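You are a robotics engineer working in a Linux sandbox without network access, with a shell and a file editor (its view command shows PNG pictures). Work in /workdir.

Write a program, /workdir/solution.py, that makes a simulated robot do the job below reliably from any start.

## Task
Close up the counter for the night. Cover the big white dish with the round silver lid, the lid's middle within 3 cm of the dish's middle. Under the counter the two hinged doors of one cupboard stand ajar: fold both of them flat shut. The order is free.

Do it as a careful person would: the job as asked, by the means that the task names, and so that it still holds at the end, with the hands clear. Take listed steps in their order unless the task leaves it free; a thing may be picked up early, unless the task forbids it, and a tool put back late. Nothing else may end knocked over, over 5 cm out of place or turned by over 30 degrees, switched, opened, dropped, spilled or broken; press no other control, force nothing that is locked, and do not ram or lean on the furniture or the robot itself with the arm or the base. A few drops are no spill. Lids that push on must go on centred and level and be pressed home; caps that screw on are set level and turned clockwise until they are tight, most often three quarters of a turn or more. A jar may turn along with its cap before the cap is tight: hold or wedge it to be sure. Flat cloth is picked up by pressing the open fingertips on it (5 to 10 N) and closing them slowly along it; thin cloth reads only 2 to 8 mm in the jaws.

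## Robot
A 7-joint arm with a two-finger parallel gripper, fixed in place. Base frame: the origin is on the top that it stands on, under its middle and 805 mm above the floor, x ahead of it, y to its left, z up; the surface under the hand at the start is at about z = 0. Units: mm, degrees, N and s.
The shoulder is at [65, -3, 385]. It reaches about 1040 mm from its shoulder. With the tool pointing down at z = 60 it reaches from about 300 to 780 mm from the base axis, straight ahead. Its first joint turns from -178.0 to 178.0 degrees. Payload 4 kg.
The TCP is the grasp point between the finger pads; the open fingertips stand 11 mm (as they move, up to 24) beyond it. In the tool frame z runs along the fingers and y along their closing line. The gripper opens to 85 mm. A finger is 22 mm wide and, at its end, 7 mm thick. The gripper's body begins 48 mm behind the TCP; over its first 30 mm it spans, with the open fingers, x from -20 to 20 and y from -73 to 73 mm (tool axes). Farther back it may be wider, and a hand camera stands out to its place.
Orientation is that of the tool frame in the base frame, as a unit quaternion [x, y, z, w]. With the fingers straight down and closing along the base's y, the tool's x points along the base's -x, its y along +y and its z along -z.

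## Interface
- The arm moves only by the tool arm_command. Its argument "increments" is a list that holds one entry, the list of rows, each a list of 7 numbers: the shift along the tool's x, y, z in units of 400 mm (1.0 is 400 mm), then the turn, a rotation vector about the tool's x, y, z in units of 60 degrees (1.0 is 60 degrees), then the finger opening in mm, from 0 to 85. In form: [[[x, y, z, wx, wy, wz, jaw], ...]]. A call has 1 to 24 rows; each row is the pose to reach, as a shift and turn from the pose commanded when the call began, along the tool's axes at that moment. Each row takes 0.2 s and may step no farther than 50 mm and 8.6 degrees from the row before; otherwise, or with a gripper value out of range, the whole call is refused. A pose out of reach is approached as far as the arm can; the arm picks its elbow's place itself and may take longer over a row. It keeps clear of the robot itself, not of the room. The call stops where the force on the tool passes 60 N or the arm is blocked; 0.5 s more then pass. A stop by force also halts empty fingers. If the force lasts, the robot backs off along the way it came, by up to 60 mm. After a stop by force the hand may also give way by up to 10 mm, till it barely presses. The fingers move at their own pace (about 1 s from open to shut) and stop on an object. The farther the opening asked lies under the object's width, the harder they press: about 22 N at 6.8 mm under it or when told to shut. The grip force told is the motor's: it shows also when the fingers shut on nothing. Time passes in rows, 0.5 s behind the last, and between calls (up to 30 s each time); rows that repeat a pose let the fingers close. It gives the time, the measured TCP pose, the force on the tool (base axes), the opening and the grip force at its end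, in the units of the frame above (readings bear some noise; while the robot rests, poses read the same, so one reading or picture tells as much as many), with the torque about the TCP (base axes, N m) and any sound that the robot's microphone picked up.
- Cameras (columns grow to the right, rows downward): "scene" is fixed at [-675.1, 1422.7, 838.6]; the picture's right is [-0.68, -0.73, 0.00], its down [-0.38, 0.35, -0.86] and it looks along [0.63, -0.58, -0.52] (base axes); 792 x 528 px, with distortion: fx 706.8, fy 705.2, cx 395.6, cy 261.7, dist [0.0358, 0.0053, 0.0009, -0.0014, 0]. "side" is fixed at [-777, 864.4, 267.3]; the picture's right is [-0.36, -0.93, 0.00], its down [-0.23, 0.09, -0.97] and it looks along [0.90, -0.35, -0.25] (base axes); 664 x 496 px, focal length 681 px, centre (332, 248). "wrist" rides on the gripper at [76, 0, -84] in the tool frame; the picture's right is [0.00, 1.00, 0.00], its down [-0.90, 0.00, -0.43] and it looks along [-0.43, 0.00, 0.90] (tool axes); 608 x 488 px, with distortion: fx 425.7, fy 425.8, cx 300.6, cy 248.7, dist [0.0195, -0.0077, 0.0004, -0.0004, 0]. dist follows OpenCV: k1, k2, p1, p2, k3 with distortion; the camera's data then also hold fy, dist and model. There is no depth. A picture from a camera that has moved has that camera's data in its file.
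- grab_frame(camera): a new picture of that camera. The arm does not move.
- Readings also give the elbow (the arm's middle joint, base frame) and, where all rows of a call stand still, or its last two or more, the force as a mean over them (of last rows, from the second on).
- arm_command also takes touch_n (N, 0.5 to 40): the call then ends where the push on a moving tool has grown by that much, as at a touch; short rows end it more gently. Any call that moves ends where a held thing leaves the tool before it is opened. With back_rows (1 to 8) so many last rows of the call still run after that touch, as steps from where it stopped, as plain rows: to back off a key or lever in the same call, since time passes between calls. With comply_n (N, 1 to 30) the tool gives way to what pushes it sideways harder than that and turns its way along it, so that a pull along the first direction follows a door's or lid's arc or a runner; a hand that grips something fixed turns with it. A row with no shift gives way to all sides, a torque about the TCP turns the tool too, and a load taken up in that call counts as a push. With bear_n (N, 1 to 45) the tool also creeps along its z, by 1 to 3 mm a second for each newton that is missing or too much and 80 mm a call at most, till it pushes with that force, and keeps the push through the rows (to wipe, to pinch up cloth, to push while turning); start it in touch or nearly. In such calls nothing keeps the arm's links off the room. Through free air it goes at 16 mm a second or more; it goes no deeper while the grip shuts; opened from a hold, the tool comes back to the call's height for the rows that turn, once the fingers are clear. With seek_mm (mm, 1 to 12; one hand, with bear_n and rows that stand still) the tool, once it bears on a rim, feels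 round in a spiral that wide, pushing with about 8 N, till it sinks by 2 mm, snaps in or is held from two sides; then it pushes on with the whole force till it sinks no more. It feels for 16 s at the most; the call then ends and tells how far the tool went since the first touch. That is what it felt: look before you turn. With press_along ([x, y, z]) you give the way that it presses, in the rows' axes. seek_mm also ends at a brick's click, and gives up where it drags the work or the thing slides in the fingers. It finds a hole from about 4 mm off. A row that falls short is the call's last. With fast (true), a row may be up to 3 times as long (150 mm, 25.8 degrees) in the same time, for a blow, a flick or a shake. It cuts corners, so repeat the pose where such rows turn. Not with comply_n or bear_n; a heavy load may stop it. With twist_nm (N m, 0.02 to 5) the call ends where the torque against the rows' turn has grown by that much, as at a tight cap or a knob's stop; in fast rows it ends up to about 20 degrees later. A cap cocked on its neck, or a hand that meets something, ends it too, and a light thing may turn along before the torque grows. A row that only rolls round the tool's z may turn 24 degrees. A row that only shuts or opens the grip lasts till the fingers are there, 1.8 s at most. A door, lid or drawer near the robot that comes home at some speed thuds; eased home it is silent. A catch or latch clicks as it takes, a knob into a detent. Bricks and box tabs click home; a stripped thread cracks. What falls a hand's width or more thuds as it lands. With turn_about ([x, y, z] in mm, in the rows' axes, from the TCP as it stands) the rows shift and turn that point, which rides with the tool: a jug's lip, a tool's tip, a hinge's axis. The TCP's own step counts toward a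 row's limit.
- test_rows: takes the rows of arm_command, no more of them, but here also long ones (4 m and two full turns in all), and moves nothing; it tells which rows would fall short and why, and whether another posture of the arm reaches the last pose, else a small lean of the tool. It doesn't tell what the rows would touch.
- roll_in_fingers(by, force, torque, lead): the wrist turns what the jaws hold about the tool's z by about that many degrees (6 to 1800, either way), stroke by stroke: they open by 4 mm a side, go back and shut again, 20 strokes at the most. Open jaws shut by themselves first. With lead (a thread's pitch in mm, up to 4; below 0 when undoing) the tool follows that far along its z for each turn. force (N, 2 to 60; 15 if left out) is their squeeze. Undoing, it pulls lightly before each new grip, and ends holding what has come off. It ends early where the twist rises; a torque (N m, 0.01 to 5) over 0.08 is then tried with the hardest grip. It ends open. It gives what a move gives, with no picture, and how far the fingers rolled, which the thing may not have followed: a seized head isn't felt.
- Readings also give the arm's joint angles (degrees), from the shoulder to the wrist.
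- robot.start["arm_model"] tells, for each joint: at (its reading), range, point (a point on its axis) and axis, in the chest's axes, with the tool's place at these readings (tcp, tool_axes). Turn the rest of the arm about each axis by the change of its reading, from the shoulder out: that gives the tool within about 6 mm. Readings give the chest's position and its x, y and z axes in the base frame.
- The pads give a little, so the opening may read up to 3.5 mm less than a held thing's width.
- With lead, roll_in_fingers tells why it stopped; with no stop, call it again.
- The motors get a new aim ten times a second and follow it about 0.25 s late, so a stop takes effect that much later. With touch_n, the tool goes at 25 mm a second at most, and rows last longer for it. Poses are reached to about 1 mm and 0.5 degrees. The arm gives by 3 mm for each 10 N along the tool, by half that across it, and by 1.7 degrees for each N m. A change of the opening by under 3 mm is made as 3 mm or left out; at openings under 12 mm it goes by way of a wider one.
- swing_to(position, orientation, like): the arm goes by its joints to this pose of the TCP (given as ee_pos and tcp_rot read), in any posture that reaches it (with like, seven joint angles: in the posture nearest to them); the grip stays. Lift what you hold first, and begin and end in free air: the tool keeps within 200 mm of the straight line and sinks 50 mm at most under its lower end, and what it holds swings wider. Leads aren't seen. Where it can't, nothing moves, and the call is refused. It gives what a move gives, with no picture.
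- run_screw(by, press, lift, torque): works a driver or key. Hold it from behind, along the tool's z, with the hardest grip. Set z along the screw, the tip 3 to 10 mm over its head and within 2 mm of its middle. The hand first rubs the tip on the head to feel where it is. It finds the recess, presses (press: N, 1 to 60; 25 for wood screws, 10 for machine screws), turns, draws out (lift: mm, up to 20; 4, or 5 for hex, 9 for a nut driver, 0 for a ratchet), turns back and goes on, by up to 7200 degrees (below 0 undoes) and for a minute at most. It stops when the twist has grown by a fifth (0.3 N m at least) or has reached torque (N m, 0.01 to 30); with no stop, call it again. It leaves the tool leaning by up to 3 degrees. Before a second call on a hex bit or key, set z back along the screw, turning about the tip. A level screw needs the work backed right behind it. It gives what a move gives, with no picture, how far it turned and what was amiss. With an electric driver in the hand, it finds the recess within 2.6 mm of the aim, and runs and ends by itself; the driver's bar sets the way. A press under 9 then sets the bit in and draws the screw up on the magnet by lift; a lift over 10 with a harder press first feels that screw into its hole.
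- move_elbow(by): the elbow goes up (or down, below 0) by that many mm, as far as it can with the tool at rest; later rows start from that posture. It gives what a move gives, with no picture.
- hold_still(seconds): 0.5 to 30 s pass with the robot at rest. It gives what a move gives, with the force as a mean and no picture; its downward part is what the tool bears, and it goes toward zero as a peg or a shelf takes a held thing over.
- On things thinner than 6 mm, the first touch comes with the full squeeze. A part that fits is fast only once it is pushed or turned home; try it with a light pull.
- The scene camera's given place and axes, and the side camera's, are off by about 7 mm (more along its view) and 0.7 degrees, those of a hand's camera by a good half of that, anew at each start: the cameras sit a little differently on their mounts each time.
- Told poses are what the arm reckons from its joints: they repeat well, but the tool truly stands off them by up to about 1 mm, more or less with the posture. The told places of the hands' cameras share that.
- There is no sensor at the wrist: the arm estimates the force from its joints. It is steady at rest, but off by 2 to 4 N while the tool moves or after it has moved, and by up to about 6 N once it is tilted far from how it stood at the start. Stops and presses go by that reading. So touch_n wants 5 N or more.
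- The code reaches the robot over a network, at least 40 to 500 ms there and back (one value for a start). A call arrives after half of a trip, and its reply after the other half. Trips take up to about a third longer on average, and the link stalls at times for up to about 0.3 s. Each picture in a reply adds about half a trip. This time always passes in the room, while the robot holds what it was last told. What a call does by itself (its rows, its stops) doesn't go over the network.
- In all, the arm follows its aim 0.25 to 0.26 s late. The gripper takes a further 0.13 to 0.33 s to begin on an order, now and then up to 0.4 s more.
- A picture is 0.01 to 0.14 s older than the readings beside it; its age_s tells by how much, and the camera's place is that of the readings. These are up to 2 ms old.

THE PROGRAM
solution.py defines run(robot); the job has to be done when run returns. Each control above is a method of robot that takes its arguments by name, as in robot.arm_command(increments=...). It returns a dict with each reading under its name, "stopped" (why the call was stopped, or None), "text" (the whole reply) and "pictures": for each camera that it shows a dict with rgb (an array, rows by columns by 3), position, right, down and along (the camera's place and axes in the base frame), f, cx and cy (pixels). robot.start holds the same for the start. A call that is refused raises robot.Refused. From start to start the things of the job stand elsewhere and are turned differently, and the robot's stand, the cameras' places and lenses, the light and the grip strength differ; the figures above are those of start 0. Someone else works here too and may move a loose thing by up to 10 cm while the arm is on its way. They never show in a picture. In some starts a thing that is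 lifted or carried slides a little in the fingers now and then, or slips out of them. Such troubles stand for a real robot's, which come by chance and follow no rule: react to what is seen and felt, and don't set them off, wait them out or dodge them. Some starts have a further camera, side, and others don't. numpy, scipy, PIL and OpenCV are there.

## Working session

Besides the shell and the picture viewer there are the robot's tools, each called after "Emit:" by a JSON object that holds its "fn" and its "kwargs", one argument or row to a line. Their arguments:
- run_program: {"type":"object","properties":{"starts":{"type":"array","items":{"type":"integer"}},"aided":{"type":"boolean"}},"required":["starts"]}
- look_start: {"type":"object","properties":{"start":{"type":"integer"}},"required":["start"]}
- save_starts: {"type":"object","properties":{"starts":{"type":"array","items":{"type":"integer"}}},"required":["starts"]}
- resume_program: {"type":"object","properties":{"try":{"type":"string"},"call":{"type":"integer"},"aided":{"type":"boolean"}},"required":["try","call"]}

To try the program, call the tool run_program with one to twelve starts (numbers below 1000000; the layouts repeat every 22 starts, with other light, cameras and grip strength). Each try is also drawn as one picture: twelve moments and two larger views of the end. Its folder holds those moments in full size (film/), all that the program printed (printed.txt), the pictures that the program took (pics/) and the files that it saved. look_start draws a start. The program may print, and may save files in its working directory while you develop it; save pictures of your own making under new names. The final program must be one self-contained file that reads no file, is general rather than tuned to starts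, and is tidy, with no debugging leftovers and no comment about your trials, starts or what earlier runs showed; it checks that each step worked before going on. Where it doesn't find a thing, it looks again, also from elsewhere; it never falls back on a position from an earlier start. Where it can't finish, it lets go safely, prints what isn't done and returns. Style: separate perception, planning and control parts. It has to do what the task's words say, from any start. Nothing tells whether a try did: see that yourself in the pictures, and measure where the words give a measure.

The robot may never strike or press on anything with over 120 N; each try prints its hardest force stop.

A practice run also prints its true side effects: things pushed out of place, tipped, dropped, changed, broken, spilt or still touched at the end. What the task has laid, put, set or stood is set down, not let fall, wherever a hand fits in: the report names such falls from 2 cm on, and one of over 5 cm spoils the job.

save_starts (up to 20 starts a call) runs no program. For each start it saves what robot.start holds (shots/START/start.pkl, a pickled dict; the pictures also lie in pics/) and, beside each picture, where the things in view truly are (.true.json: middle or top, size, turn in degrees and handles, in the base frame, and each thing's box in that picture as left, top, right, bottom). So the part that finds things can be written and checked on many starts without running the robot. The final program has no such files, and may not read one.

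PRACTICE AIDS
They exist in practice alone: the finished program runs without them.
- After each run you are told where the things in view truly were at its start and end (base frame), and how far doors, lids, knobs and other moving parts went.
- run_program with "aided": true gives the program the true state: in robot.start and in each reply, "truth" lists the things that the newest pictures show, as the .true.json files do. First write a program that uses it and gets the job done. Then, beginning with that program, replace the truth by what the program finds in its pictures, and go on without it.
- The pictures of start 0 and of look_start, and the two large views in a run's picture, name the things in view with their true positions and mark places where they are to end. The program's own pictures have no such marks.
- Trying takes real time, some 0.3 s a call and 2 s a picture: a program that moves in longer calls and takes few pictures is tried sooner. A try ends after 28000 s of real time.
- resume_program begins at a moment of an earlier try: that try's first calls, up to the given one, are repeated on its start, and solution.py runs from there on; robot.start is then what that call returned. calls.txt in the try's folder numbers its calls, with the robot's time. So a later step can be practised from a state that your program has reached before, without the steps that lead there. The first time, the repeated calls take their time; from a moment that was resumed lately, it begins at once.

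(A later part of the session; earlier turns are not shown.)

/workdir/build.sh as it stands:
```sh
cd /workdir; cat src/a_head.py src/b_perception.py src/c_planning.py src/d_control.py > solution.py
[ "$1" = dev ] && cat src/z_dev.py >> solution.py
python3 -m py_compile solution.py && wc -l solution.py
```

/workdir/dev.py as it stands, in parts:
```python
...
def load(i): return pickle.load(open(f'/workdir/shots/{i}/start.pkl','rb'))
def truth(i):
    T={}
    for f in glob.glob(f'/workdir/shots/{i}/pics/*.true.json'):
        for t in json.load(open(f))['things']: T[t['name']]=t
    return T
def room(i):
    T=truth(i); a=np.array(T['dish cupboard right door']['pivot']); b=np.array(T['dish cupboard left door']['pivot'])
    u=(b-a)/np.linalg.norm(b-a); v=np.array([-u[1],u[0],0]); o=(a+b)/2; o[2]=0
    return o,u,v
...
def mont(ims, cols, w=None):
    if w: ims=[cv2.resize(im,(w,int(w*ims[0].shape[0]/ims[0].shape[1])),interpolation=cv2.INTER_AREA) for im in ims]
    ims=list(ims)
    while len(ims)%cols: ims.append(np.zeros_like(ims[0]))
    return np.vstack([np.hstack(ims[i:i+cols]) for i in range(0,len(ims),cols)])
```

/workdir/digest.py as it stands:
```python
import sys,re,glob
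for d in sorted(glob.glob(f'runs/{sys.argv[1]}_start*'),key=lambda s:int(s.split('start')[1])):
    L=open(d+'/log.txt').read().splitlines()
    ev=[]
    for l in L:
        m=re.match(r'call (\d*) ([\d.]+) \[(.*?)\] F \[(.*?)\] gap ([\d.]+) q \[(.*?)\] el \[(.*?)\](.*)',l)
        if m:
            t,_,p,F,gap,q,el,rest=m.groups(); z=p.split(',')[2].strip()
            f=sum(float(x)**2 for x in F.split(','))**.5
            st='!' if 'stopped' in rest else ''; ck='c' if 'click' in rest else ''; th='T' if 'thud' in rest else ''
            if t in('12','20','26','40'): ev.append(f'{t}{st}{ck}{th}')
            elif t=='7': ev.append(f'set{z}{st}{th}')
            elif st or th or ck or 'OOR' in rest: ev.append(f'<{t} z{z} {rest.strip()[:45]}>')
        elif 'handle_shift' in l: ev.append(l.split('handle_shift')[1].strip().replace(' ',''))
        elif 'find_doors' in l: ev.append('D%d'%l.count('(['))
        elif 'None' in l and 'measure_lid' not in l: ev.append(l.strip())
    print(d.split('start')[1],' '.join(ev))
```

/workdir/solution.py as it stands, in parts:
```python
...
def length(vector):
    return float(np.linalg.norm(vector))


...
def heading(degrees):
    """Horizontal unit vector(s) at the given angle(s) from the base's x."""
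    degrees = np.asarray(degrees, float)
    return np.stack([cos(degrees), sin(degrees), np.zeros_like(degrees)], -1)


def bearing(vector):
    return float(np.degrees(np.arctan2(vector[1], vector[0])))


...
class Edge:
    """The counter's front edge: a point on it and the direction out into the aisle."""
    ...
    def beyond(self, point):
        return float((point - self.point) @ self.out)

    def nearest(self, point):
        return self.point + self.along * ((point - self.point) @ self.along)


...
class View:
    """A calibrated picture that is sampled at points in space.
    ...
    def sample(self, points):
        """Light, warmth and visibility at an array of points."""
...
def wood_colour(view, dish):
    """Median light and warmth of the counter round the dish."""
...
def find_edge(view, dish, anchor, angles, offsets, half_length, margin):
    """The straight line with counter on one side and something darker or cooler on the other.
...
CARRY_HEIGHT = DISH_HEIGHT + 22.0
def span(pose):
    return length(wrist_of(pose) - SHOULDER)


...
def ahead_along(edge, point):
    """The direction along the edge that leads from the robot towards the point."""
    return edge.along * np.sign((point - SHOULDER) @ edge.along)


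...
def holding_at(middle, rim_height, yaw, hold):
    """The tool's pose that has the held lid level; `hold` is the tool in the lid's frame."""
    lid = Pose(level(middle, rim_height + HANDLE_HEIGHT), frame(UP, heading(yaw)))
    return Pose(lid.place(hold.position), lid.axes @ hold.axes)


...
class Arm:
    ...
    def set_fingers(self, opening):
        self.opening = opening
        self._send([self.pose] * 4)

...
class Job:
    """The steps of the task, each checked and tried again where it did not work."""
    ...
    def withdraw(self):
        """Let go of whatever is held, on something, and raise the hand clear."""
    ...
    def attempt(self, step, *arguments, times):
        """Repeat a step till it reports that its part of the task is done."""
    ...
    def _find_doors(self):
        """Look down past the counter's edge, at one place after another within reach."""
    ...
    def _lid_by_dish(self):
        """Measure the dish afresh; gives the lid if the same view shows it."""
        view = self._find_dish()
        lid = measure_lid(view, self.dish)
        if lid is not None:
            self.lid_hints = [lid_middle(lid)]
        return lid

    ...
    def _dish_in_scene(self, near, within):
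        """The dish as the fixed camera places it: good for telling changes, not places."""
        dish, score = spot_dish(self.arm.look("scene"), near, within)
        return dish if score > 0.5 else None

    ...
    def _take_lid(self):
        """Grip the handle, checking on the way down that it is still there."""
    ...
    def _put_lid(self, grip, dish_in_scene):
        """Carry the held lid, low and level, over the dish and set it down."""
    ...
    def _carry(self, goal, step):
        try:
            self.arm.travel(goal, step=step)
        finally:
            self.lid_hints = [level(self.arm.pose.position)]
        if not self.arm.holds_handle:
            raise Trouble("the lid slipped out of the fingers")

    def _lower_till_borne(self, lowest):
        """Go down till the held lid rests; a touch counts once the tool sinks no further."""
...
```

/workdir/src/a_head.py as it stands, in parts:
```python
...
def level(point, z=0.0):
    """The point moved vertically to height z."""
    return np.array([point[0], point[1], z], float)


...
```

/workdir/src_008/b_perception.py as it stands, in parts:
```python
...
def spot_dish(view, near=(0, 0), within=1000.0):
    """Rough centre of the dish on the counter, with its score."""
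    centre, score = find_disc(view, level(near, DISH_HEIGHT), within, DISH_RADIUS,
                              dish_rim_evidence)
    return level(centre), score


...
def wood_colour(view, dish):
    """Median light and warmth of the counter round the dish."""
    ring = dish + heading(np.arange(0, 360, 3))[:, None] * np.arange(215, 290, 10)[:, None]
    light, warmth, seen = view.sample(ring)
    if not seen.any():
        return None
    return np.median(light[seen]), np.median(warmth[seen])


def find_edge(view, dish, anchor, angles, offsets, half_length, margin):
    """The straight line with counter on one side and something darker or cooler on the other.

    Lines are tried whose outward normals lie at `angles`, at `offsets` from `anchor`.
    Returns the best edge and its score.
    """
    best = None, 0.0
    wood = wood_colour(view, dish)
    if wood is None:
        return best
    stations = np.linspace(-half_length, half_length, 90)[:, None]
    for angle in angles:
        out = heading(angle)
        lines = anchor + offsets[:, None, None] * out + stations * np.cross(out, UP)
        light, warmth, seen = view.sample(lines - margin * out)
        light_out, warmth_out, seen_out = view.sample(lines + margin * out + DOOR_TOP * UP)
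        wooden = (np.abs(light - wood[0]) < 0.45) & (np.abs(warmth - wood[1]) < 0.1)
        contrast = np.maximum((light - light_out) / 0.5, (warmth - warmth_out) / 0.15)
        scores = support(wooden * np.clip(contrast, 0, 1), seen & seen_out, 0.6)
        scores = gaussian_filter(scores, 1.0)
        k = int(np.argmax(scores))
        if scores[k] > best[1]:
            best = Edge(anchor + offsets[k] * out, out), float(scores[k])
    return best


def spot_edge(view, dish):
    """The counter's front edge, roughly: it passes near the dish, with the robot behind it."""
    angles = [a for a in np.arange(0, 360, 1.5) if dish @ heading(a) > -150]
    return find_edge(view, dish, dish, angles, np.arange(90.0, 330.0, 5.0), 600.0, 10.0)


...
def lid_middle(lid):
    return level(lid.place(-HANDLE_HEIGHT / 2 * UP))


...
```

```bash
cd /workdir && for s in 18 34 46; do echo "== $s"; sed -n '1,/^call 15/p' runs/010_start$s/log.txt | cut -c1-125; done
cat > tmp/m.py <<'EOF'
import pickle,cv2,numpy as np,sys
sys.path.insert(0,'/workdir')
from dev import mont
ims=[pickle.load(open(f'/workdir/runs/010_start{s}/v_{k:02d}_wrist.pkl','rb'))['pic']['rgb'] for s,k in ((18,0),(18,1),(18,3),(34,0),(34,1),(46,0))]
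cv2.imwrite('/workdir/tmp/m.png',mont(ims,3,440)[...,::-1])
EOF
python3 tmp/m.py
```

```text
== 18
call  1.1 [325, -116, 281] F [2, 2, 0] gap 85.1 q [10, 8, 39, 126, -7, 48, -147] el [125, 5, 801]   
    spot_dish ([410.0, 5.0, 0.0], 0.97)
call  12.6 [315, 137, 280] F [1, -1, 0] gap 85.1 q [22, 8, -7, 124, 2, 48, 58] el [118, 17, 801]   
call  15.5 [604, 135, 299] F [1, 0, 0] gap 85.1 q [2, 38, -6, 75, -13, 66, 87] el [316, 4, 719]   
look 0 wrist
    measure_edge None
call  18.2 [394, 138, 299] F [1, 1, 1] gap 85.1 q [0, 13, -11, 116, -17, 49, 89] el [153, -5, 795]   
look 1 wrist
    measure_edge None
call  21.9 [773, 128, 294] F [0, 1, 0] gap 85.1 q [3, 59, -5, 33, -10, 79, 85] el [420, 13, 602]   
look 2 wrist
    measure_edge (162.9, 90.0)
    find_doors [([586.7, 143.9, 0.0], 460.0, 14.0)]
call  26.4 [585, 111, 298] F [1, 1, 0] gap 85.1 q [-1, 35, -7, 80, -12, 64, 90] el [301, -10, 730]   
look 3 wrist
    measure_edge None
    find_doors [([625.2, 143.9, 0.0], 400.0, 15.0), ([630.2, 143.9, 0.0], 390.0, 15.5)]
call  32.7 [498, 279, 17] F [2, 1, 1] gap 0.0 q [51, 62, 14, 90, 10, 33, 39] el [297, 286, 582]   
call 15 36.4 [496, 278, -58] F [0, 0, 0] gap 0.0 q [52, 71, 15, 86, 8, 27, 38] el [312, 309, 519]   
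== 34
call  2.4 [289, 176, 318] F [0, 0, 0] gap 85.1 q [26, 4, -12, 120, 1, 56, 141] el [90, 8, 804]   
    spot_dish ([485.0, 10.0, 0.0], 0.99)
call  7.5 [324, 120, 280] F [0, 0, 0] gap 85.1 q [20, 8, -5, 124, 1, 48, 63] el [117, 15, 802]   
call  10.4 [604, 140, 299] F [-1, 0, 0] gap 85.1 q [2, 38, -7, 75, -12, 66, 86] el [317, 5, 718]   
look 0 wrist
    measure_edge None
call  13.5 [393, 147, 300] F [-1, 0, 0] gap 85.1 q [3, 13, -10, 116, -17, 48, 87] el [154, -1, 795]   
look 1 wrist
    measure_edge None
call  17.6 [773, 134, 296] F [-1, -1, 0] gap 85.1 q [4, 59, -4, 34, -10, 78, 85] el [418, 18, 605]   
look 2 wrist
    measure_edge (160.8, 90.0)
    find_doors [([730.5, 141.8, 0.0], 375.0, 16.0), ([735.5, 141.8, 0.0], 395.0, 15.0)]
call  22.4 [722, 110, 299] F [0, 1, 0] gap 85.1 q [0, 54, -6, 42, -11, 81, 88] el [401, -2, 632]   
look 3 wrist
    measure_edge (159.8, 90.0)
    find_doors [([728.9, 140.8, 0.0], 395.0, 15.0), ([733.9, 140.8, 0.0], 400.0, 15.0)]
call  29.6 [602, 274, 16] F [0, -1, 0] gap 0.0 q [43, 68, 15, 70, 6, 44, 50] el [350, 264, 538]   
call 15 33.4 [601, 273, -58] F [0, 1, 0] gap 0.0 q [43, 77, 15, 67, 6, 39, 47] el [363, 276, 480]   
== 46
call  1.8 [303, 156, 268] F [1, 0, 1] gap 85.3 q [11, 11, -25, 125, 6, 45, 140] el [135, 8, 799]   
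    spot_dish ([350.0, 360.0, 0.0], 0.94)
call  6.9 [153, 274, 280] F [1, 0, 0] gap 85.3 q [66, 8, -6, 124, 1, 48, 61] el [89, 51, 802]   
call  9.5 [322, 509, 298] F [2, 0, 2] gap 85.3 q [53, 38, -3, 74, -14, 66, 83] el [221, 205, 715]   
look 0 wrist
    measure_edge None
call  12.2 [168, 364, 300] F [2, -1, 1] gap 85.3 q [54, 14, -9, 114, -17, 48, 82] el [124, 80, 793]   
look 1 wrist
    measure_edge (165.7, 134.5)
    find_doors [([290.4, 491.0, 0.0], 305.0, 14.5)]
call  17.4 [314, 468, 298] F [0, 0, 2] gap 85.3 q [50, 34, -5, 82, -14, 62, 87] el [215, 175, 734]   
look 2 wrist
    measure_edge None
    find_doors [([409.0, 607.5, 0.0], 400.0, 14.5), ([409.0, 607.5, 0.0], 400.0, 15.0)]
call  23.4 [225, 612, 17] F [0, 0, 2] gap 0.0 q [94, 70, 19, 68, 7, 41, 44] el [37, 396, 526]   
call 15 27.1 [225, 610, -59] F [0, -1, 1] gap 0.0 q [94, 78, 18, 64, 7, 37, 41] el [39, 412, 467]   
```

View /workdir/tmp/m.png

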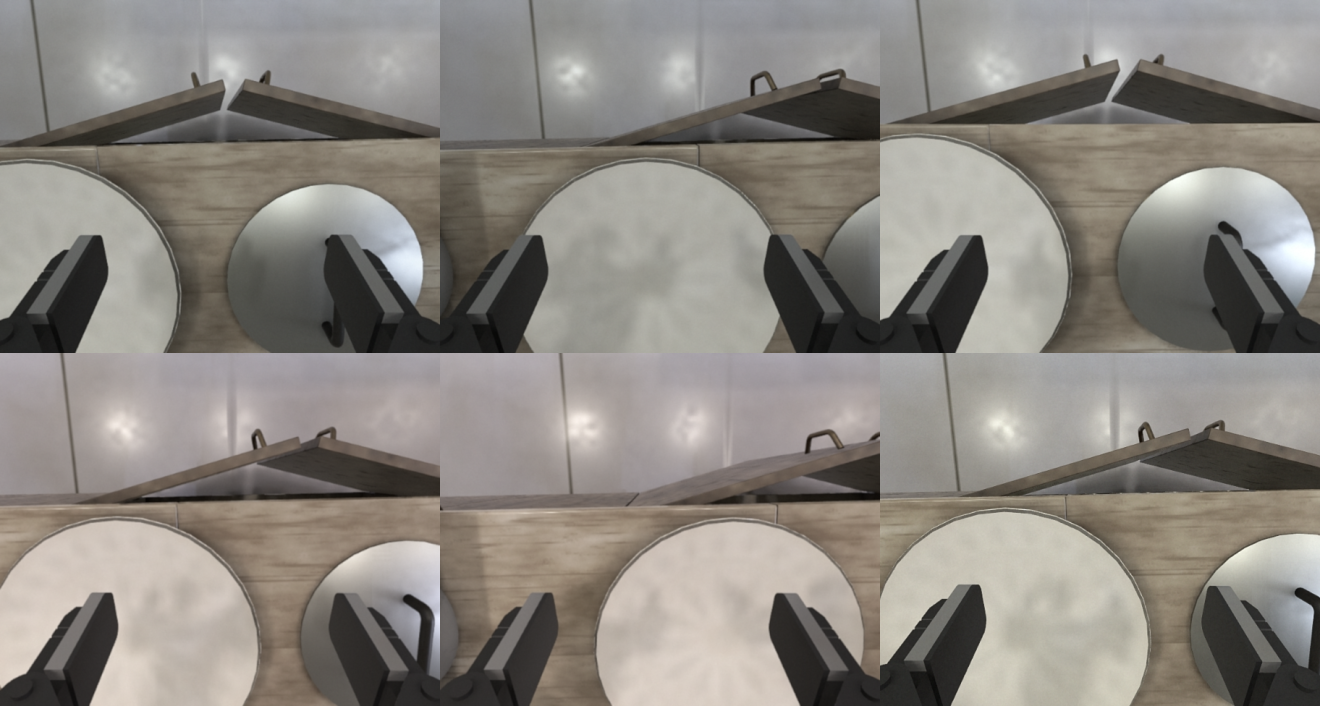

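```bash
cd /workdir && bash build.sh >/dev/null && cp solution.py tmp/sol.py && cat > t_edge.py <<'EOF'
import pickle,glob,re,sys,numpy as np
sys.path.insert(0,'tmp'); import sol as S
from dev import *
def cases(runs=('008','009','010')):
    for r in runs:
        for d in sorted(glob.glob(f'runs/{r}_start*')):
            s=int(d.split('start')[1]); L=open(d+'/log.txt').read().splitlines()
            dish=np.array(eval(next(l for l in L if 'spot_dish' in l).split('spot_dish')[1])[0])
            for a,b in zip(L,L[1:]):
                if a.startswith('look') and 'measure_edge' in b:
                    k=int(a.split()[1]); v=pickle.load(open(f'{d}/v_{k:02d}_wrist.pkl','rb'))
                    yield s,k,dish,S.View('wrist',v['pic'],v['last'])
if __name__=='__main__':
  for s,k,dish,view in cases():
    o,u,v=room(s); true=S.Edge(o+19*v,v)
    wood=S.wood_colour(view,dish)
    line=true.nearest(view.position)+np.linspace(-280,280,90)[:,None]*true.along
    l,w,seen=view.sample(line-8*v)
    e,sc=S.find_edge(view,dish,true.nearest(view.position),S.bearing(v)+np.arange(-8,8.1,.5),np.arange(-140,140,1.),280.,3.)
    if sc<0.62: print(s,k,'score',round(sc,2),'err',None if e is None else round(true.beyond(e.point),1),'wood',np.round(wood,2),'edge wood',np.round([np.median(l[seen]),np.median(w[seen])],2),'cam',round(true.beyond(view.position)))
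EOF
python3 t_edge.py
```

```text
12 0 score 0.3 err -46.8 wood [5.03 0.12] edge wood [4.98 0.26] cam 40
12 1 score 0.32 err -22.9 wood [5.05 0.12] edge wood [5.02 0.25] cam 39
3 0 score 0.33 err -41.8 wood [5.11 0.07] edge wood [5.1 0.2] cam 52
3 1 score 0.29 err -19.9 wood [5.13 0.05] edge wood [5.  0.2] cam 54
3 3 score 0.5 err 4.0 wood [5.04 0.08] edge wood [5.06 0.19] cam 4
3 4 score 0.59 err 4.0 wood [5.12 0.08] edge wood [5.1  0.19] cam 5
18 0 score 0.38 err 3.0 wood [4.86 0.05] edge wood [4.9  0.17] cam 25
18 1 score 0.22 err -24.8 wood [4.91 0.03] edge wood [4.76 0.18] cam 28
18 3 score 0.35 err 3.0 wood [4.93 0.05] edge wood [4.97 0.17] cam 1
18 4 score 0.52 err 2.0 wood [4.84 0.05] edge wood [4.79 0.17] cam 2
34 0 score 0.3 err -40.8 wood [5.02 0.08] edge wood [4.97 0.22] cam 30
34 1 score 0.35 err 1.0 wood [5.06 0.09] edge wood [4.97 0.22] cam 36
46 0 score 0.28 err -37.8 wood [5.03 0.06] edge wood [4.96 0.21] cam 23
46 1 score 0.49 err -0.0 wood [5.  0.1] edge wood [4.91 0.21] cam 28
46 2 score 0.26 err 2.0 wood [4.96 0.07] edge wood [4.87 0.21] cam -2
46 3 score 0.52 err 1.0 wood [4.94 0.09] edge wood [4.92 0.21] cam -3
```

```bash
cd /workdir && cat t_coarse.py | head -40; python3 - <<'EOF'
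p='/workdir/src/b_perception.py'; s=open(p).read()
old='''    """Median light and warmth of the counter round the dish."""
    ring = dish + heading(np.arange(0, 360, 3))[:, None] * np.arange(215, 290, 10)[:, None]
    light, warmth, seen = view.sample(ring)
    if not seen.any():
        return None
    return np.median(light[seen]), np.median(warmth[seen])
'''
new='''    """Light and warmth of the counter: the warmest part of what lies round the dish."""
    ring = dish + heading(np.arange(0, 360, 3))[:, None] * np.arange(215, 400, 10)[:, None]
    light, warmth, seen = view.sample(ring)
    if not seen.any():
        return None
    wood = seen & (warmth >= np.percentile(warmth[seen], 60))
    return np.median(light[wood]), np.median(warmth[wood])
'''
assert old in s; open(p,'w').write(s.replace(old,new))
EOF
bash build.sh >/dev/null && cp solution.py tmp/sol.py && sed -i 's/if sc<0.62/if sc<0.7 or abs(true.beyond(e.point))>6/' t_edge.py && python3 t_edge.py
```

```text
import sys,time
exec(open('src/a_head.py').read()+open('src/b_perception.py').read())
import dev
rows=[]
for i in range(100):
    s=dev.load(i); T=dev.truth(i); o,u,v=dev.room(i); r=[i]
    for cam in ('scene','side'):
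        V=View(cam,s['pictures'][cam],s)
        d,sd=spot_dish(V); l,sl=spot_lid(V); D=level(T['serving dish']['centre'])
        e,se=spot_edge(V,d if length(d-D)<100 else D)
        r+=[length(d-D),sd,length(l-level(T['soup pot lid']['centre'])),sl, (e.nearest(o)-o)@v-19 if e else 999,np.degrees(np.arccos(np.clip(e.out@v,-1,1))) if e else 999,se]
    rows.append(r)
R=np.array(rows); np.save('tmp/coarse.npy',R); np.set_printoptions(precision=2,suppress=True,linewidth=200)
for q in (0,5,50,95,100): print(q,np.percentile(R[:,1:],q,axis=0))
for r in R:
    if r[1]>60 or r[3]>60 or abs(r[5])>50 or r[6]>4 or min(r[2],r[4],r[7])<0.6: print('scene',r[:8])
for r in R:
    if r[8]>90 or r[10]>90 or abs(r[12])>70 or r[13]>4: print('side',r[0],r[8:])
43 0 score 0.98 err -7.0 wood [4.94 0.23] edge wood [5.02 0.19] cam 7
43 1 score 0.96 err -7.0 wood [4.86 0.24] edge wood [4.89 0.19] cam -6
43 2 score 0.84 err -8.0 wood [4.94 0.24] edge wood [5.06 0.14] cam -6
```

```bash
cd /workdir && time python3 t_coarse.py 2>&1 | cut -c1-170 | grep -v "^side" | head -30; python3 - <<'EOF'
import numpy as np
R=np.load('/workdir/tmp/coarse.npy'); print('side edge bad:',[(int(r[0]),round(r[12]),round(r[13],1),round(r[14],2)) for r in R if abs(r[12])>70 or r[13]>4])
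EOF
```

```text
0 [  0.     0.7    0.     0.66 -34.79   0.     0.59   0.     0.59   0.     0.41 -42.     0.     0.79]
5 [  4.12   0.74   4.02   0.84 -12.     0.     0.64   5.     0.8    5.37   0.44 -37.     0.     0.9 ]
50 [14.49  0.98 15.81  0.91 13.    0.    0.81 24.52  0.92 21.79  0.66 -0.27  1.5   0.99]
95 [ 45.01   0.99  54.17   0.95  48.     1.5    0.94  81.19   0.98 611.43   0.84  55.82   3.     1.  ]
100 [ 107.94    0.99  738.33    0.98   86.48    3.      0.97  130.55    0.99 1098.82    0.87   65.94    4.5     1.  ]
scene [ 3.   63.25  0.98 55.9   0.84 73.    0.    0.76]
scene [14.   76.69  0.99 78.39  0.85 84.13  0.1   0.83]
scene [ 20.   107.94   0.86 103.08   0.84  86.48   1.5    0.97]
scene [21.   14.21  0.71  7.07  0.88 27.56  0.1   0.59]
scene [65.   29.53  0.75 29.15  0.89 46.7   0.1   0.59]
scene [ 83.     5.     0.99 738.33   0.66  -3.49   1.5    0.79]
scene [96.   60.21  0.9  61.85  0.86 68.    0.    0.79]
side edge bad: [(24, 35, np.float64(4.5), np.float64(0.91)), (61, -24, np.float64(4.5), np.float64(0.99))]
real	1m20.734s
user	1m16.389s
sys	0m3.680s
```

```bash
cd /workdir && cat > t_edge2.py <<'EOF'
import numpy as np, dev, sys
from multiprocessing import Pool
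sys.path.insert(0,'tmp')
src=open('tmp/sol.py').read()
variants={'cur':src,
 'p50,.13':src.replace('warmth[seen], 60','warmth[seen], 50').replace('(np.abs(warmth - wood[1]) < 0.1)','(np.abs(warmth - wood[1]) < 0.13)'),
 'p60,.13':src.replace('(np.abs(warmth - wood[1]) < 0.1)','(np.abs(warmth - wood[1]) < 0.13)'),
 'p50,.1':src.replace('warmth[seen], 60','warmth[seen], 50')}
import types,t_edge
C=[(s,k,d,v) for s,k,d,v in t_edge.cases()]
def ev(name):
    m=types.ModuleType('m'+str(abs(hash(name)))); sys.modules[m.__name__]=m; exec(variants[name],m.__dict__)
    A=[];B=[]
    for i in range(100):
        s=dev.load(i); o,u,v=dev.room(i); V=m.View('scene',s['pictures']['scene'],s)
        d,_=m.spot_dish(V,m.level(dev.truth(i)['serving dish']['centre']),200.); e,se=m.spot_edge(V,d)
        A.append((abs((e.nearest(o)-o)@v-19),np.degrees(np.arccos(np.clip(e.out@v,-1,1))),se))
    for s,k,dish,view in C:
        o,u,v=dev.room(s); true=m.Edge(o+19*v,v)
        e,sc=m.find_edge(view,dish,true.nearest(view.position),m.bearing(v)+np.arange(-8,8.1,.5),np.arange(-140,140,1.),280.,3.)
        B.append((abs(true.beyond(e.point)),np.degrees(np.arccos(np.clip(e.out@v,-1,1))),sc))
    A,B=np.array(A),np.array(B)
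    return name,'scene',A[:,:2].max(0).round(1),np.percentile(A[:,2],[0,5,50]).round(2),'wrist',B[:,:2].max(0).round(1),np.percentile(B[:,2],[0,5,50]).round(2),len(B)
with Pool(4) as p:
    for r in p.map(ev,list(variants)): print(*r)
EOF
time python3 t_edge2.py
```

```text
cur scene [118.   3.] [0.58 0.64 0.81] wrist [8. 1.] [0.81 0.82 0.94] 100
p50,.13 scene [113.   3.] [0.66 0.7  0.92] wrist [8. 1.] [0.81 0.82 0.95] 100
p60,.13 scene [118.   3.] [0.58 0.65 0.81] wrist [8. 1.] [0.81 0.82 0.95] 100
p50,.1 scene [113.   3.] [0.64 0.68 0.92] wrist [8. 1.] [0.81 0.82 0.94] 100
real	1m37.033s
user	3m5.341s
sys	0m1.671s
```

```bash
cd /workdir && sed -i 's/np.percentile(warmth\[seen\], 60)/np.median(warmth[seen])/; s/(np.abs(warmth - wood\[1\]) < 0.1)/(np.abs(warmth - wood[1]) < 0.13)/; s/the warmest part of what lies round the dish/the warmer half of what lies round the dish/' src/b_perception.py && cat > src/z_fault.py <<'EOF'


import os, re
_SCEN={12:('lid',100,0),34:('lid',70,-70),0:('lid',100,0),2:('lid',0,-100),5:('lid',-55,80),3:('lid',0,100),
       6:('miss',90,0),7:('miss',-60,0),8:('miss',0,80),10:('miss',0,-70),9:('drop',.35,0),13:('drop',.6,0),14:('drop',.8,0),1:('dish',60,-70),4:('dish',-30,80),
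       22:('drop',.5,0),15:('miss',40,0),16:('drop',.2,0)}
def run(robot):
    key=json_key(robot)
    kind,a,b=_SCEN[key]
    print('scenario',key,kind,a,b)
    job=Job(robot); arm=job.arm
    job.attempt(job.survey,times=2); job._find_doors()
    off=a*ahead_along(job.edge,job.dish)+b*job.edge.out
    def setup():
        job._lid_by_dish(); sc=job._dish_in_scene(job.dish,200.); grip=job._take_lid(); yaw=bearing(grip.lid.axes[:,0]); true=job.dish.copy()
        if kind=='lid':
            job._carry(holding_at(grip.lid.position,15,yaw,grip.hold),step=8)
            goal=holding_at(grip.lid.position+off,15,yaw,grip.hold)
            lean=0
            while span(goal)>722:
                lean+=1
                if lean>40: break
                goal=holding_at(grip.lid.position+off*(1-lean/40),15,yaw,grip.hold)
            print('moved share',1-lean/40)
            job._carry(goal,step=8)
            job._lower_till_borne(goal.position[2]-25); arm.set_fingers(45.); job.withdraw(); job.lid_hints=[level(grip.lid.position)]
        elif kind=='miss':
            job.dish=true+off; job._put_lid(grip,None); job.dish=true
        elif kind=='dish':
            job.dish=true+off; job._put_lid(grip,sc+off); l=job._lid_by_dish(); print('after dish move',length(lid_middle(l)-job.dish)); return 'done'
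        elif kind=='drop':
            job._carry(holding_at(grip.lid.position,CARRY_HEIGHT,yaw,grip.hold),step=8)
            job._carry(holding_at(grip.lid.position+a*(true-level(grip.lid.position)),CARRY_HEIGHT,yaw,grip.hold),step=16)
            arm.set_fingers(40.); job.withdraw()
        return True
    job.attempt(setup,times=3)
    print('SETUP DONE',file=_LOG); print([(t['name'][:8],t['centre']) for t in robot.grab_frame(camera='scene')['truth'] if 'door' not in t['name']][:2])
    if kind!='dish': print('covered',job.attempt(job.cover_dish,times=8))
def json_key(robot):
    p=np.array(robot.start['ee_pos']); return min(_KEYS,key=lambda k:length(np.array(_KEYS[k])-p)+length(np.array(_CAMS[k])-robot.start['pictures']['scene']['position']))
EOF
python3 - <<'EOF'
import sys; sys.path.insert(0,'/workdir')
import dev
ks=[12,34,0,2,5,3,6,7,8,10,9,13,14,1,4,22,15,16]
open('/workdir/src/z_fault.py','a').write('_KEYS=%r\n_CAMS=%r\n'%({k:[float(x) for x in dev.load(k)['ee_pos']] for k in ks},{k:[float(x) for x in dev.load(k)['pictures']['scene']['position']] for k in ks}))
EOF
bash build.sh dev && cat src/z_fault.py >> solution.py && python3 -m py_compile solution.py
```

```text
1100 solution.py
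```

Emit:
{"fn": "run_program", "kwargs": {
  "starts": [6,7,8,10,9,13,14,1],
  "aided": true
}}

```text
start 6: the program ran to its end; ended at 155 s after 76 calls; force stops 0; side effects: none; picture: runs/011_start6/film.png
truly, at the start (base frame, mm): soup pot lid middle [800.0, -30.0, 34.0], turned 90.0 degrees; serving dish middle [430.0, -25.0, 20.0], turned 79.0 degrees; dish cupboard right door middle [476.0, 186.0, -367.0], turned to 15.0 degrees (shut 0.0, open 100.0); dish cupboard left door middle [884.0, 187.0, -367.0], turned to 15.0 degrees (shut 0.0, open 100.0)
truly, at the end (base frame, mm): soup pot lid middle [430.0, -27.0, 61.0], turned 88.0 degrees; serving dish middle [430.0, -25.0, 20.0], turned 79.0 degrees; dish cupboard right door middle [476.0, 186.0, -367.0], turned to 15.0 degrees (shut 0.0, open 100.0); dish cupboard left door middle [884.0, 187.0, -367.0], turned to 15.0 degrees (shut 0.0, open 100.0)
truly, parts that move: dish cupboard right door turns from 0 (shut) to 100 (open) degrees: 15 at the start, 15 to 15 on the way, 15 at the end; dish cupboard left door turns from 0 (shut) to 100 (open) degrees: 15 at the start, 15 to 15 on the way, 15 at the end; order bell knob slides from 0 (shut) to 6 (open) mm: -0 at the start, -0 to -0 on the way, -0 at the end
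scenario 6 miss 90 0
setup: the handle is no longer where it was seen
[('soup pot', [512.0, -24.0, 72.0]), ('serving ', [430.0, -25.0, 20.0])]
cover_dish: a move was stopped (stopped in row 5: the held thing left the tool; the commanded pose is now the measured one)
The lid lies 3 mm from the dish's middle, tilted by 1 degrees.
covered True

start 7: the program ran to its end; ended at 83 s after 51 calls; force stops 0; side effects: none; picture: runs/011_start7/film.png
truly, at the start (base frame, mm): soup pot lid middle [750.0, -30.0, 34.0], turned 90.0 degrees; serving dish middle [380.0, -25.0, 20.0], turned 79.0 degrees; dish cupboard right door middle [426.0, 186.0, -367.0], turned to 15.0 degrees (shut 0.0, open 100.0); dish cupboard left door middle [834.0, 187.0, -367.0], turned to 15.0 degrees (shut 0.0, open 100.0)
truly, at the end (base frame, mm): soup pot lid middle [382.0, -28.0, 61.0], turned 90.0 degrees; serving dish middle [380.0, -25.0, 20.0], turned 79.0 degrees; dish cupboard right door middle [426.0, 186.0, -367.0], turned to 15.0 degrees (shut 0.0, open 100.0); dish cupboard left door middle [834.0, 187.0, -367.0], turned to 15.0 degrees (shut 0.0, open 100.0)
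truly, parts that move: dish cupboard right door turns from 0 (shut) to 100 (open) degrees: 15 at the start, 15 to 15 on the way, 15 at the end; dish cupboard left door turns from 0 (shut) to 100 (open) degrees: 15 at the start, 15 to 15 on the way, 15 at the end; order bell knob slides from 0 (shut) to 6 (open) mm: -0 at the start, -0 to -0 on the way, -0 at the end
scenario 7 miss -60 0
[('soup pot', [317.0, -24.0, 68.0]), ('serving ', [380.0, -25.0, 20.0])]
The lid lies 6 mm from the dish's middle, tilted by 1 degrees.
covered True

start 8: the program ran to its end; ended at 125 s after 77 calls; force stops 0; side effects: none; picture: runs/011_start8/film.png
truly, at the start (base frame, mm): soup pot lid middle [800.0, -30.0, 34.0], turned 90.0 degrees; serving dish middle [430.0, -25.0, 20.0], turned 79.0 degrees; dish cupboard right door middle [476.0, 186.0, -367.0], turned to 15.0 degrees (shut 0.0, open 100.0); dish cupboard left door middle [884.0, 187.0, -367.0], turned to 15.0 degrees (shut 0.0, open 100.0)
truly, at the end (base frame, mm): soup pot lid middle [430.0, -28.0, 62.0], turned 62.0 degrees; serving dish middle [430.0, -25.0, 20.0], turned 79.0 degrees; dish cupboard right door middle [476.0, 186.0, -367.0], turned to 15.0 degrees (shut 0.0, open 100.0); dish cupboard left door middle [884.0, 187.0, -367.0], turned to 15.0 degrees (shut 0.0, open 100.0)
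truly, parts that move: dish cupboard right door turns from 0 (shut) to 100 (open) degrees: 15 at the start, 15 to 15 on the way, 15 at the end; dish cupboard left door turns from 0 (shut) to 100 (open) degrees: 15 at the start, 15 to 15 on the way, 15 at the end; order bell knob slides from 0 (shut) to 6 (open) mm: -0 at the start, -0 to -0 on the way, -0 at the end
scenario 8 miss 0 80
setup: the handle is no longer where it was seen
setup: a move was stopped (stopped in row 6: the held thing left the tool; the commanded pose is now the measured one)
[('soup pot', [432.0, 50.0, 70.0]), ('serving ', [430.0, -25.0, 20.0])]
The lid lies 2 mm from the dish's middle, tilted by 1 degrees.
covered True

start 10: the program ran to its end; ended at 111 s after 61 calls; force stops 0; side effects: none; picture: runs/011_start10/film.png
truly, at the start (base frame, mm): soup pot lid middle [474.0, -516.0, 34.0], turned 45.0 degrees; serving dish middle [216.0, -251.0, 20.0], turned 34.0 degrees; dish cupboard right door middle [398.0, -134.0, -367.0], turned to 15.0 degrees (shut 0.0, open 100.0); dish cupboard left door middle [686.0, -423.0, -367.0], turned to 15.0 degrees (shut 0.0, open 100.0)
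truly, at the end (base frame, mm): soup pot lid middle [217.0, -255.0, 61.0], turned 43.0 degrees; serving dish middle [216.0, -251.0, 20.0], turned 34.0 degrees; dish cupboard right door middle [398.0, -134.0, -367.0], turned to 15.0 degrees (shut 0.0, open 100.0); dish cupboard left door middle [686.0, -423.0, -367.0], turned to 15.0 degrees (shut 0.0, open 100.0)
truly, parts that move: dish cupboard right door turns from 0 (shut) to 100 (open) degrees: 15 at the start, 15 to 15 on the way, 15 at the end; dish cupboard left door turns from 0 (shut) to 100 (open) degrees: 15 at the start, 15 to 15 on the way, 15 at the end; order bell knob slides from 0 (shut) to 6 (open) mm: -0 at the start, -0 to -0 on the way, -0 at the end
scenario 10 miss 0 -70
setup: the handle is no longer where it was seen
[('soup pot', [172.0, -298.0, 68.0]), ('serving ', [216.0, -251.0, 20.0])]
The lid lies 3 mm from the dish's middle, tilted by 1 degrees.
covered True

start 9: the program ran to its end; ended at 75 s after 44 calls; force stops 0; side effects: none; picture: runs/011_start9/film.png
truly, at the start (base frame, mm): soup pot lid middle [750.0, -30.0, 34.0], turned 90.0 degrees; serving dish middle [380.0, -25.0, 20.0], turned 79.0 degrees; dish cupboard right door middle [426.0, 186.0, -367.0], turned to 15.0 degrees (shut 0.0, open 100.0); dish cupboard left door middle [834.0, 187.0, -367.0], turned to 15.0 degrees (shut 0.0, open 100.0)
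truly, at the end (base frame, mm): soup pot lid middle [380.0, -24.0, 61.0], turned 91.0 degrees; serving dish middle [380.0, -25.0, 20.0], turned 79.0 degrees; dish cupboard right door middle [426.0, 186.0, -367.0], turned to 15.0 degrees (shut 0.0, open 100.0); dish cupboard left door middle [834.0, 187.0, -367.0], turned to 15.0 degrees (shut 0.0, open 100.0)
truly, parts that move: dish cupboard right door turns from 0 (shut) to 100 (open) degrees: 15 at the start, 15 to 15 on the way, 15 at the end; dish cupboard left door turns from 0 (shut) to 100 (open) degrees: 15 at the start, 15 to 15 on the way, 15 at the end; order bell knob slides from 0 (shut) to 6 (open) mm: -0 at the start, -0 to -0 on the way, -0 at the end
scenario 9 drop 0.35 0
[('soup pot', [629.0, -29.0, 60.0]), ('serving ', [380.0, -25.0, 20.0])]
The lid lies 0 mm from the dish's middle, tilted by 1 degrees.
covered True

start 13: the program ran to its end; ended at 85 s after 44 calls; force stops 0; side effects: none; picture: runs/011_start13/film.png
truly, at the start (base frame, mm): soup pot lid middle [800.0, -30.0, 34.0], turned 90.0 degrees; serving dish middle [430.0, -25.0, 20.0], turned 79.0 degrees; dish cupboard right door middle [476.0, 186.0, -367.0], turned to 15.0 degrees (shut 0.0, open 100.0); dish cupboard left door middle [884.0, 186.0, -367.0], turned to 15.0 degrees (shut 0.0, open 100.0)
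truly, at the end (base frame, mm): soup pot lid middle [438.0, -18.0, 62.0], turned 91.0 degrees; serving dish middle [430.0, -25.0, 20.0], turned 79.0 degrees; dish cupboard right door middle [476.0, 186.0, -367.0], turned to 15.0 degrees (shut 0.0, open 100.0); dish cupboard left door middle [884.0, 186.0, -367.0], turned to 15.0 degrees (shut 0.0, open 100.0)
truly, parts that move: dish cupboard right door turns from 0 (shut) to 100 (open) degrees: 15 at the start, 15 to 15 on the way, 15 at the end; dish cupboard left door turns from 0 (shut) to 100 (open) degrees: 15 at the start, 15 to 15 on the way, 15 at the end; order bell knob slides from 0 (shut) to 6 (open) mm: -0 at the start, -0 to -0 on the way, -0 at the end
scenario 13 drop 0.6 0
[('soup pot', [585.0, -27.0, 75.0]), ('serving ', [430.0, -25.0, 20.0])]
The lid lies 10 mm from the dish's middle, tilted by 3 degrees.
covered True

start 14: the program ran to its end; ended at 96 s after 49 calls; force stops 0; side effects: none; picture: runs/011_start14/film.png
truly, at the start (base frame, mm): soup pot lid middle [509.0, -552.0, 34.0], turned 45.0 degrees; serving dish middle [251.0, -286.0, 20.0], turned 34.0 degrees; dish cupboard right door middle [433.0, -170.0, -367.0], turned to 15.0 degrees (shut 0.0, open 100.0); dish cupboard left door middle [721.0, -458.0, -367.0], turned to 15.0 degrees (shut 0.0, open 100.0)
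truly, at the end (base frame, mm): soup pot lid middle [246.0, -288.0, 61.0], turned 46.0 degrees; serving dish middle [251.0, -286.0, 20.0], turned 34.0 degrees; dish cupboard right door middle [433.0, -170.0, -367.0], turned to 15.0 degrees (shut 0.0, open 100.0); dish cupboard left door middle [721.0, -458.0, -367.0], turned to 15.0 degrees (shut 0.0, open 100.0)
truly, parts that move: dish cupboard right door turns from 0 (shut) to 100 (open) degrees: 15 at the start, 15 to 15 on the way, 15 at the end; dish cupboard left door turns from 0 (shut) to 100 (open) degrees: 15 at the start, 15 to 15 on the way, 15 at the end
scenario 14 drop 0.8 0
[('soup pot', [298.0, -336.0, 69.0]), ('serving ', [251.0, -286.0, 20.0])]
The lid lies 9 mm from the dish's middle, tilted by 1 degrees.
covered True

start 1: the program ran to its end; ended at 65 s after 32 calls; force stops 0; side effects: none; picture: runs/011_start1/film.png
truly, at the start (base frame, mm): soup pot lid middle [800.0, -30.0, 34.0], turned 90.0 degrees; serving dish middle [430.0, -25.0, 20.0], turned 79.0 degrees; dish cupboard right door middle [476.0, 186.0, -367.0], turned to 15.0 degrees (shut 0.0, open 100.0); dish cupboard left door middle [884.0, 187.0, -367.0], turned to 15.0 degrees (shut 0.0, open 100.0)
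truly, at the end (base frame, mm): soup pot lid middle [428.0, -23.0, 61.0], turned 89.0 degrees; serving dish middle [430.0, -25.0, 20.0], turned 79.0 degrees; dish cupboard right door middle [476.0, 186.0, -367.0], turned to 15.0 degrees (shut 0.0, open 100.0); dish cupboard left door middle [884.0, 187.0, -367.0], turned to 15.0 degrees (shut 0.0, open 100.0)
truly, parts that move: dish cupboard right door turns from 0 (shut) to 100 (open) degrees: 15 at the start, 15 to 15 on the way, 15 at the end; dish cupboard left door turns from 0 (shut) to 100 (open) degrees: 15 at the start, 15 to 15 on the way, 15 at the end; order bell knob slides from 0 (shut) to 6 (open) mm: -0 at the start, -0 to -0 on the way, -0 at the end
scenario 1 dish 60 -70
after dish move 2.866098370038283
[('soup pot', [428.0, -23.0, 61.0]), ('serving ', [430.0, -25.0, 20.0])]
```

```bash
cd /workdir && python3 digest.py 011; for s in 6 8 10 13; do echo "== $s"; grep -E "measure_lid \(|handle_shift None|SETUP" runs/011_start$s/log.txt | tr '\n' ' ' | sed 's/measure_lid//g; s/  */ /g'; echo; done
```

```text
1 D2 D2 [0.0,1.5] [1.5,2.0] [0.5,-3.0] set100! set100!
6 D2 D2 None [1.5,-1.0] [1.5,-0.5] [0.0,-1.0] set105! set105! [1.5,1.0] [2.5,1.5] < z125 stopped in row 5: the held thing left the too> [2.5,1.0] [3.0,1.5] [0.0,2.5] set101! set101!
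7 D2 D2 [2.5,-1.0] [3.0,-1.5] [0.0,-1.5] set98! set95! set94! [3.5,-1.5] [5.0,-1.5] [-0.5,-2.5] set96! set96!
8 D2 D2 None [1.0,-4.5] [2.0,-3.5] < z107 stopped in row 6: the held thing left the too> [1.5,-4.5] [2.0,-4.5] [0.0,-2.5] set107! set107! [1.0,2.0] [2.0,1.5] [-0.5,-1.0] set96! set96!
9 D2 D2 [1.0,0.0] [1.5,1.0] [0.5,2.0] [1.5,2.0] [0.5,1.5] set92!
10 D2 D2 None [1.0,0.5] [1.5,0.0] [-0.5,4.0] set102! set100! [2.5,0.0] [2.5,1.5] [0.0,3.5] set98! set98!
13 D2 D2 [0.0,-2.5] [1.0,-3.0] [-1.0,-2.0] [-1.0,-2.5] [-0.5,3.0] set77
14 D2 D2 [2.0,-1.5] [3.5,-1.5] [2.5,0.5] [4.0,1.0] [0.0,1.0] set97! set97!
== 6
 ([797.9, -25.8, 64.0], 0.2, 90) handle_shift None ([840.8, -110.8, 63.2], 0.2, 90) ([840.4, -110.6, 63.2], 0.2, 89) SETUP DONE ([503.7, -21.0, 101.3], 12.1, 88) ([505.0, -19.9, 100.9], 11.3, 89) ([464.1, -20.3, 94.0], 7.4, 88) ([465.0, -19.9, 93.4], 6.9, 89) ([428.3, -23.6, 91.3], 0.7, 88) 
== 8
 ([799.4, -28.1, 70.2], 0.5, 90) handle_shift None ([840.0, -61.3, 70.3], 0.8, 90) ([847.4, -61.2, 70.2], 0.8, 90) SETUP DONE ([431.1, 47.1, 105.8], 10.8, 60) ([431.9, 45.7, 105.2], 11.1, 62) ([428.5, -25.7, 97.3], 1.3, 62) 
== 10
 ([480.9, -514.4, 68.2], 0.1, 45) handle_shift None ([497.2, -435.9, 68.2], 0.5, 44) ([496.5, -434.7, 68.1], 0.2, 44) SETUP DONE ([182.0, -292.8, 102.1], 9.6, 43) ([182.3, -293.0, 101.0], 9.8, 43) ([222.5, -253.2, 95.5], 0.6, 43) 
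== 13
 ([803.9, -28.9, 65.7], 0.8, 91) SETUP DONE ([587.7, -25.4, 104.4], 1.6, 90) ([589.8, -26.1, 105.6], 0.4, 91) ([442.0, -18.5, 92.5], 2.7, 91) 
```

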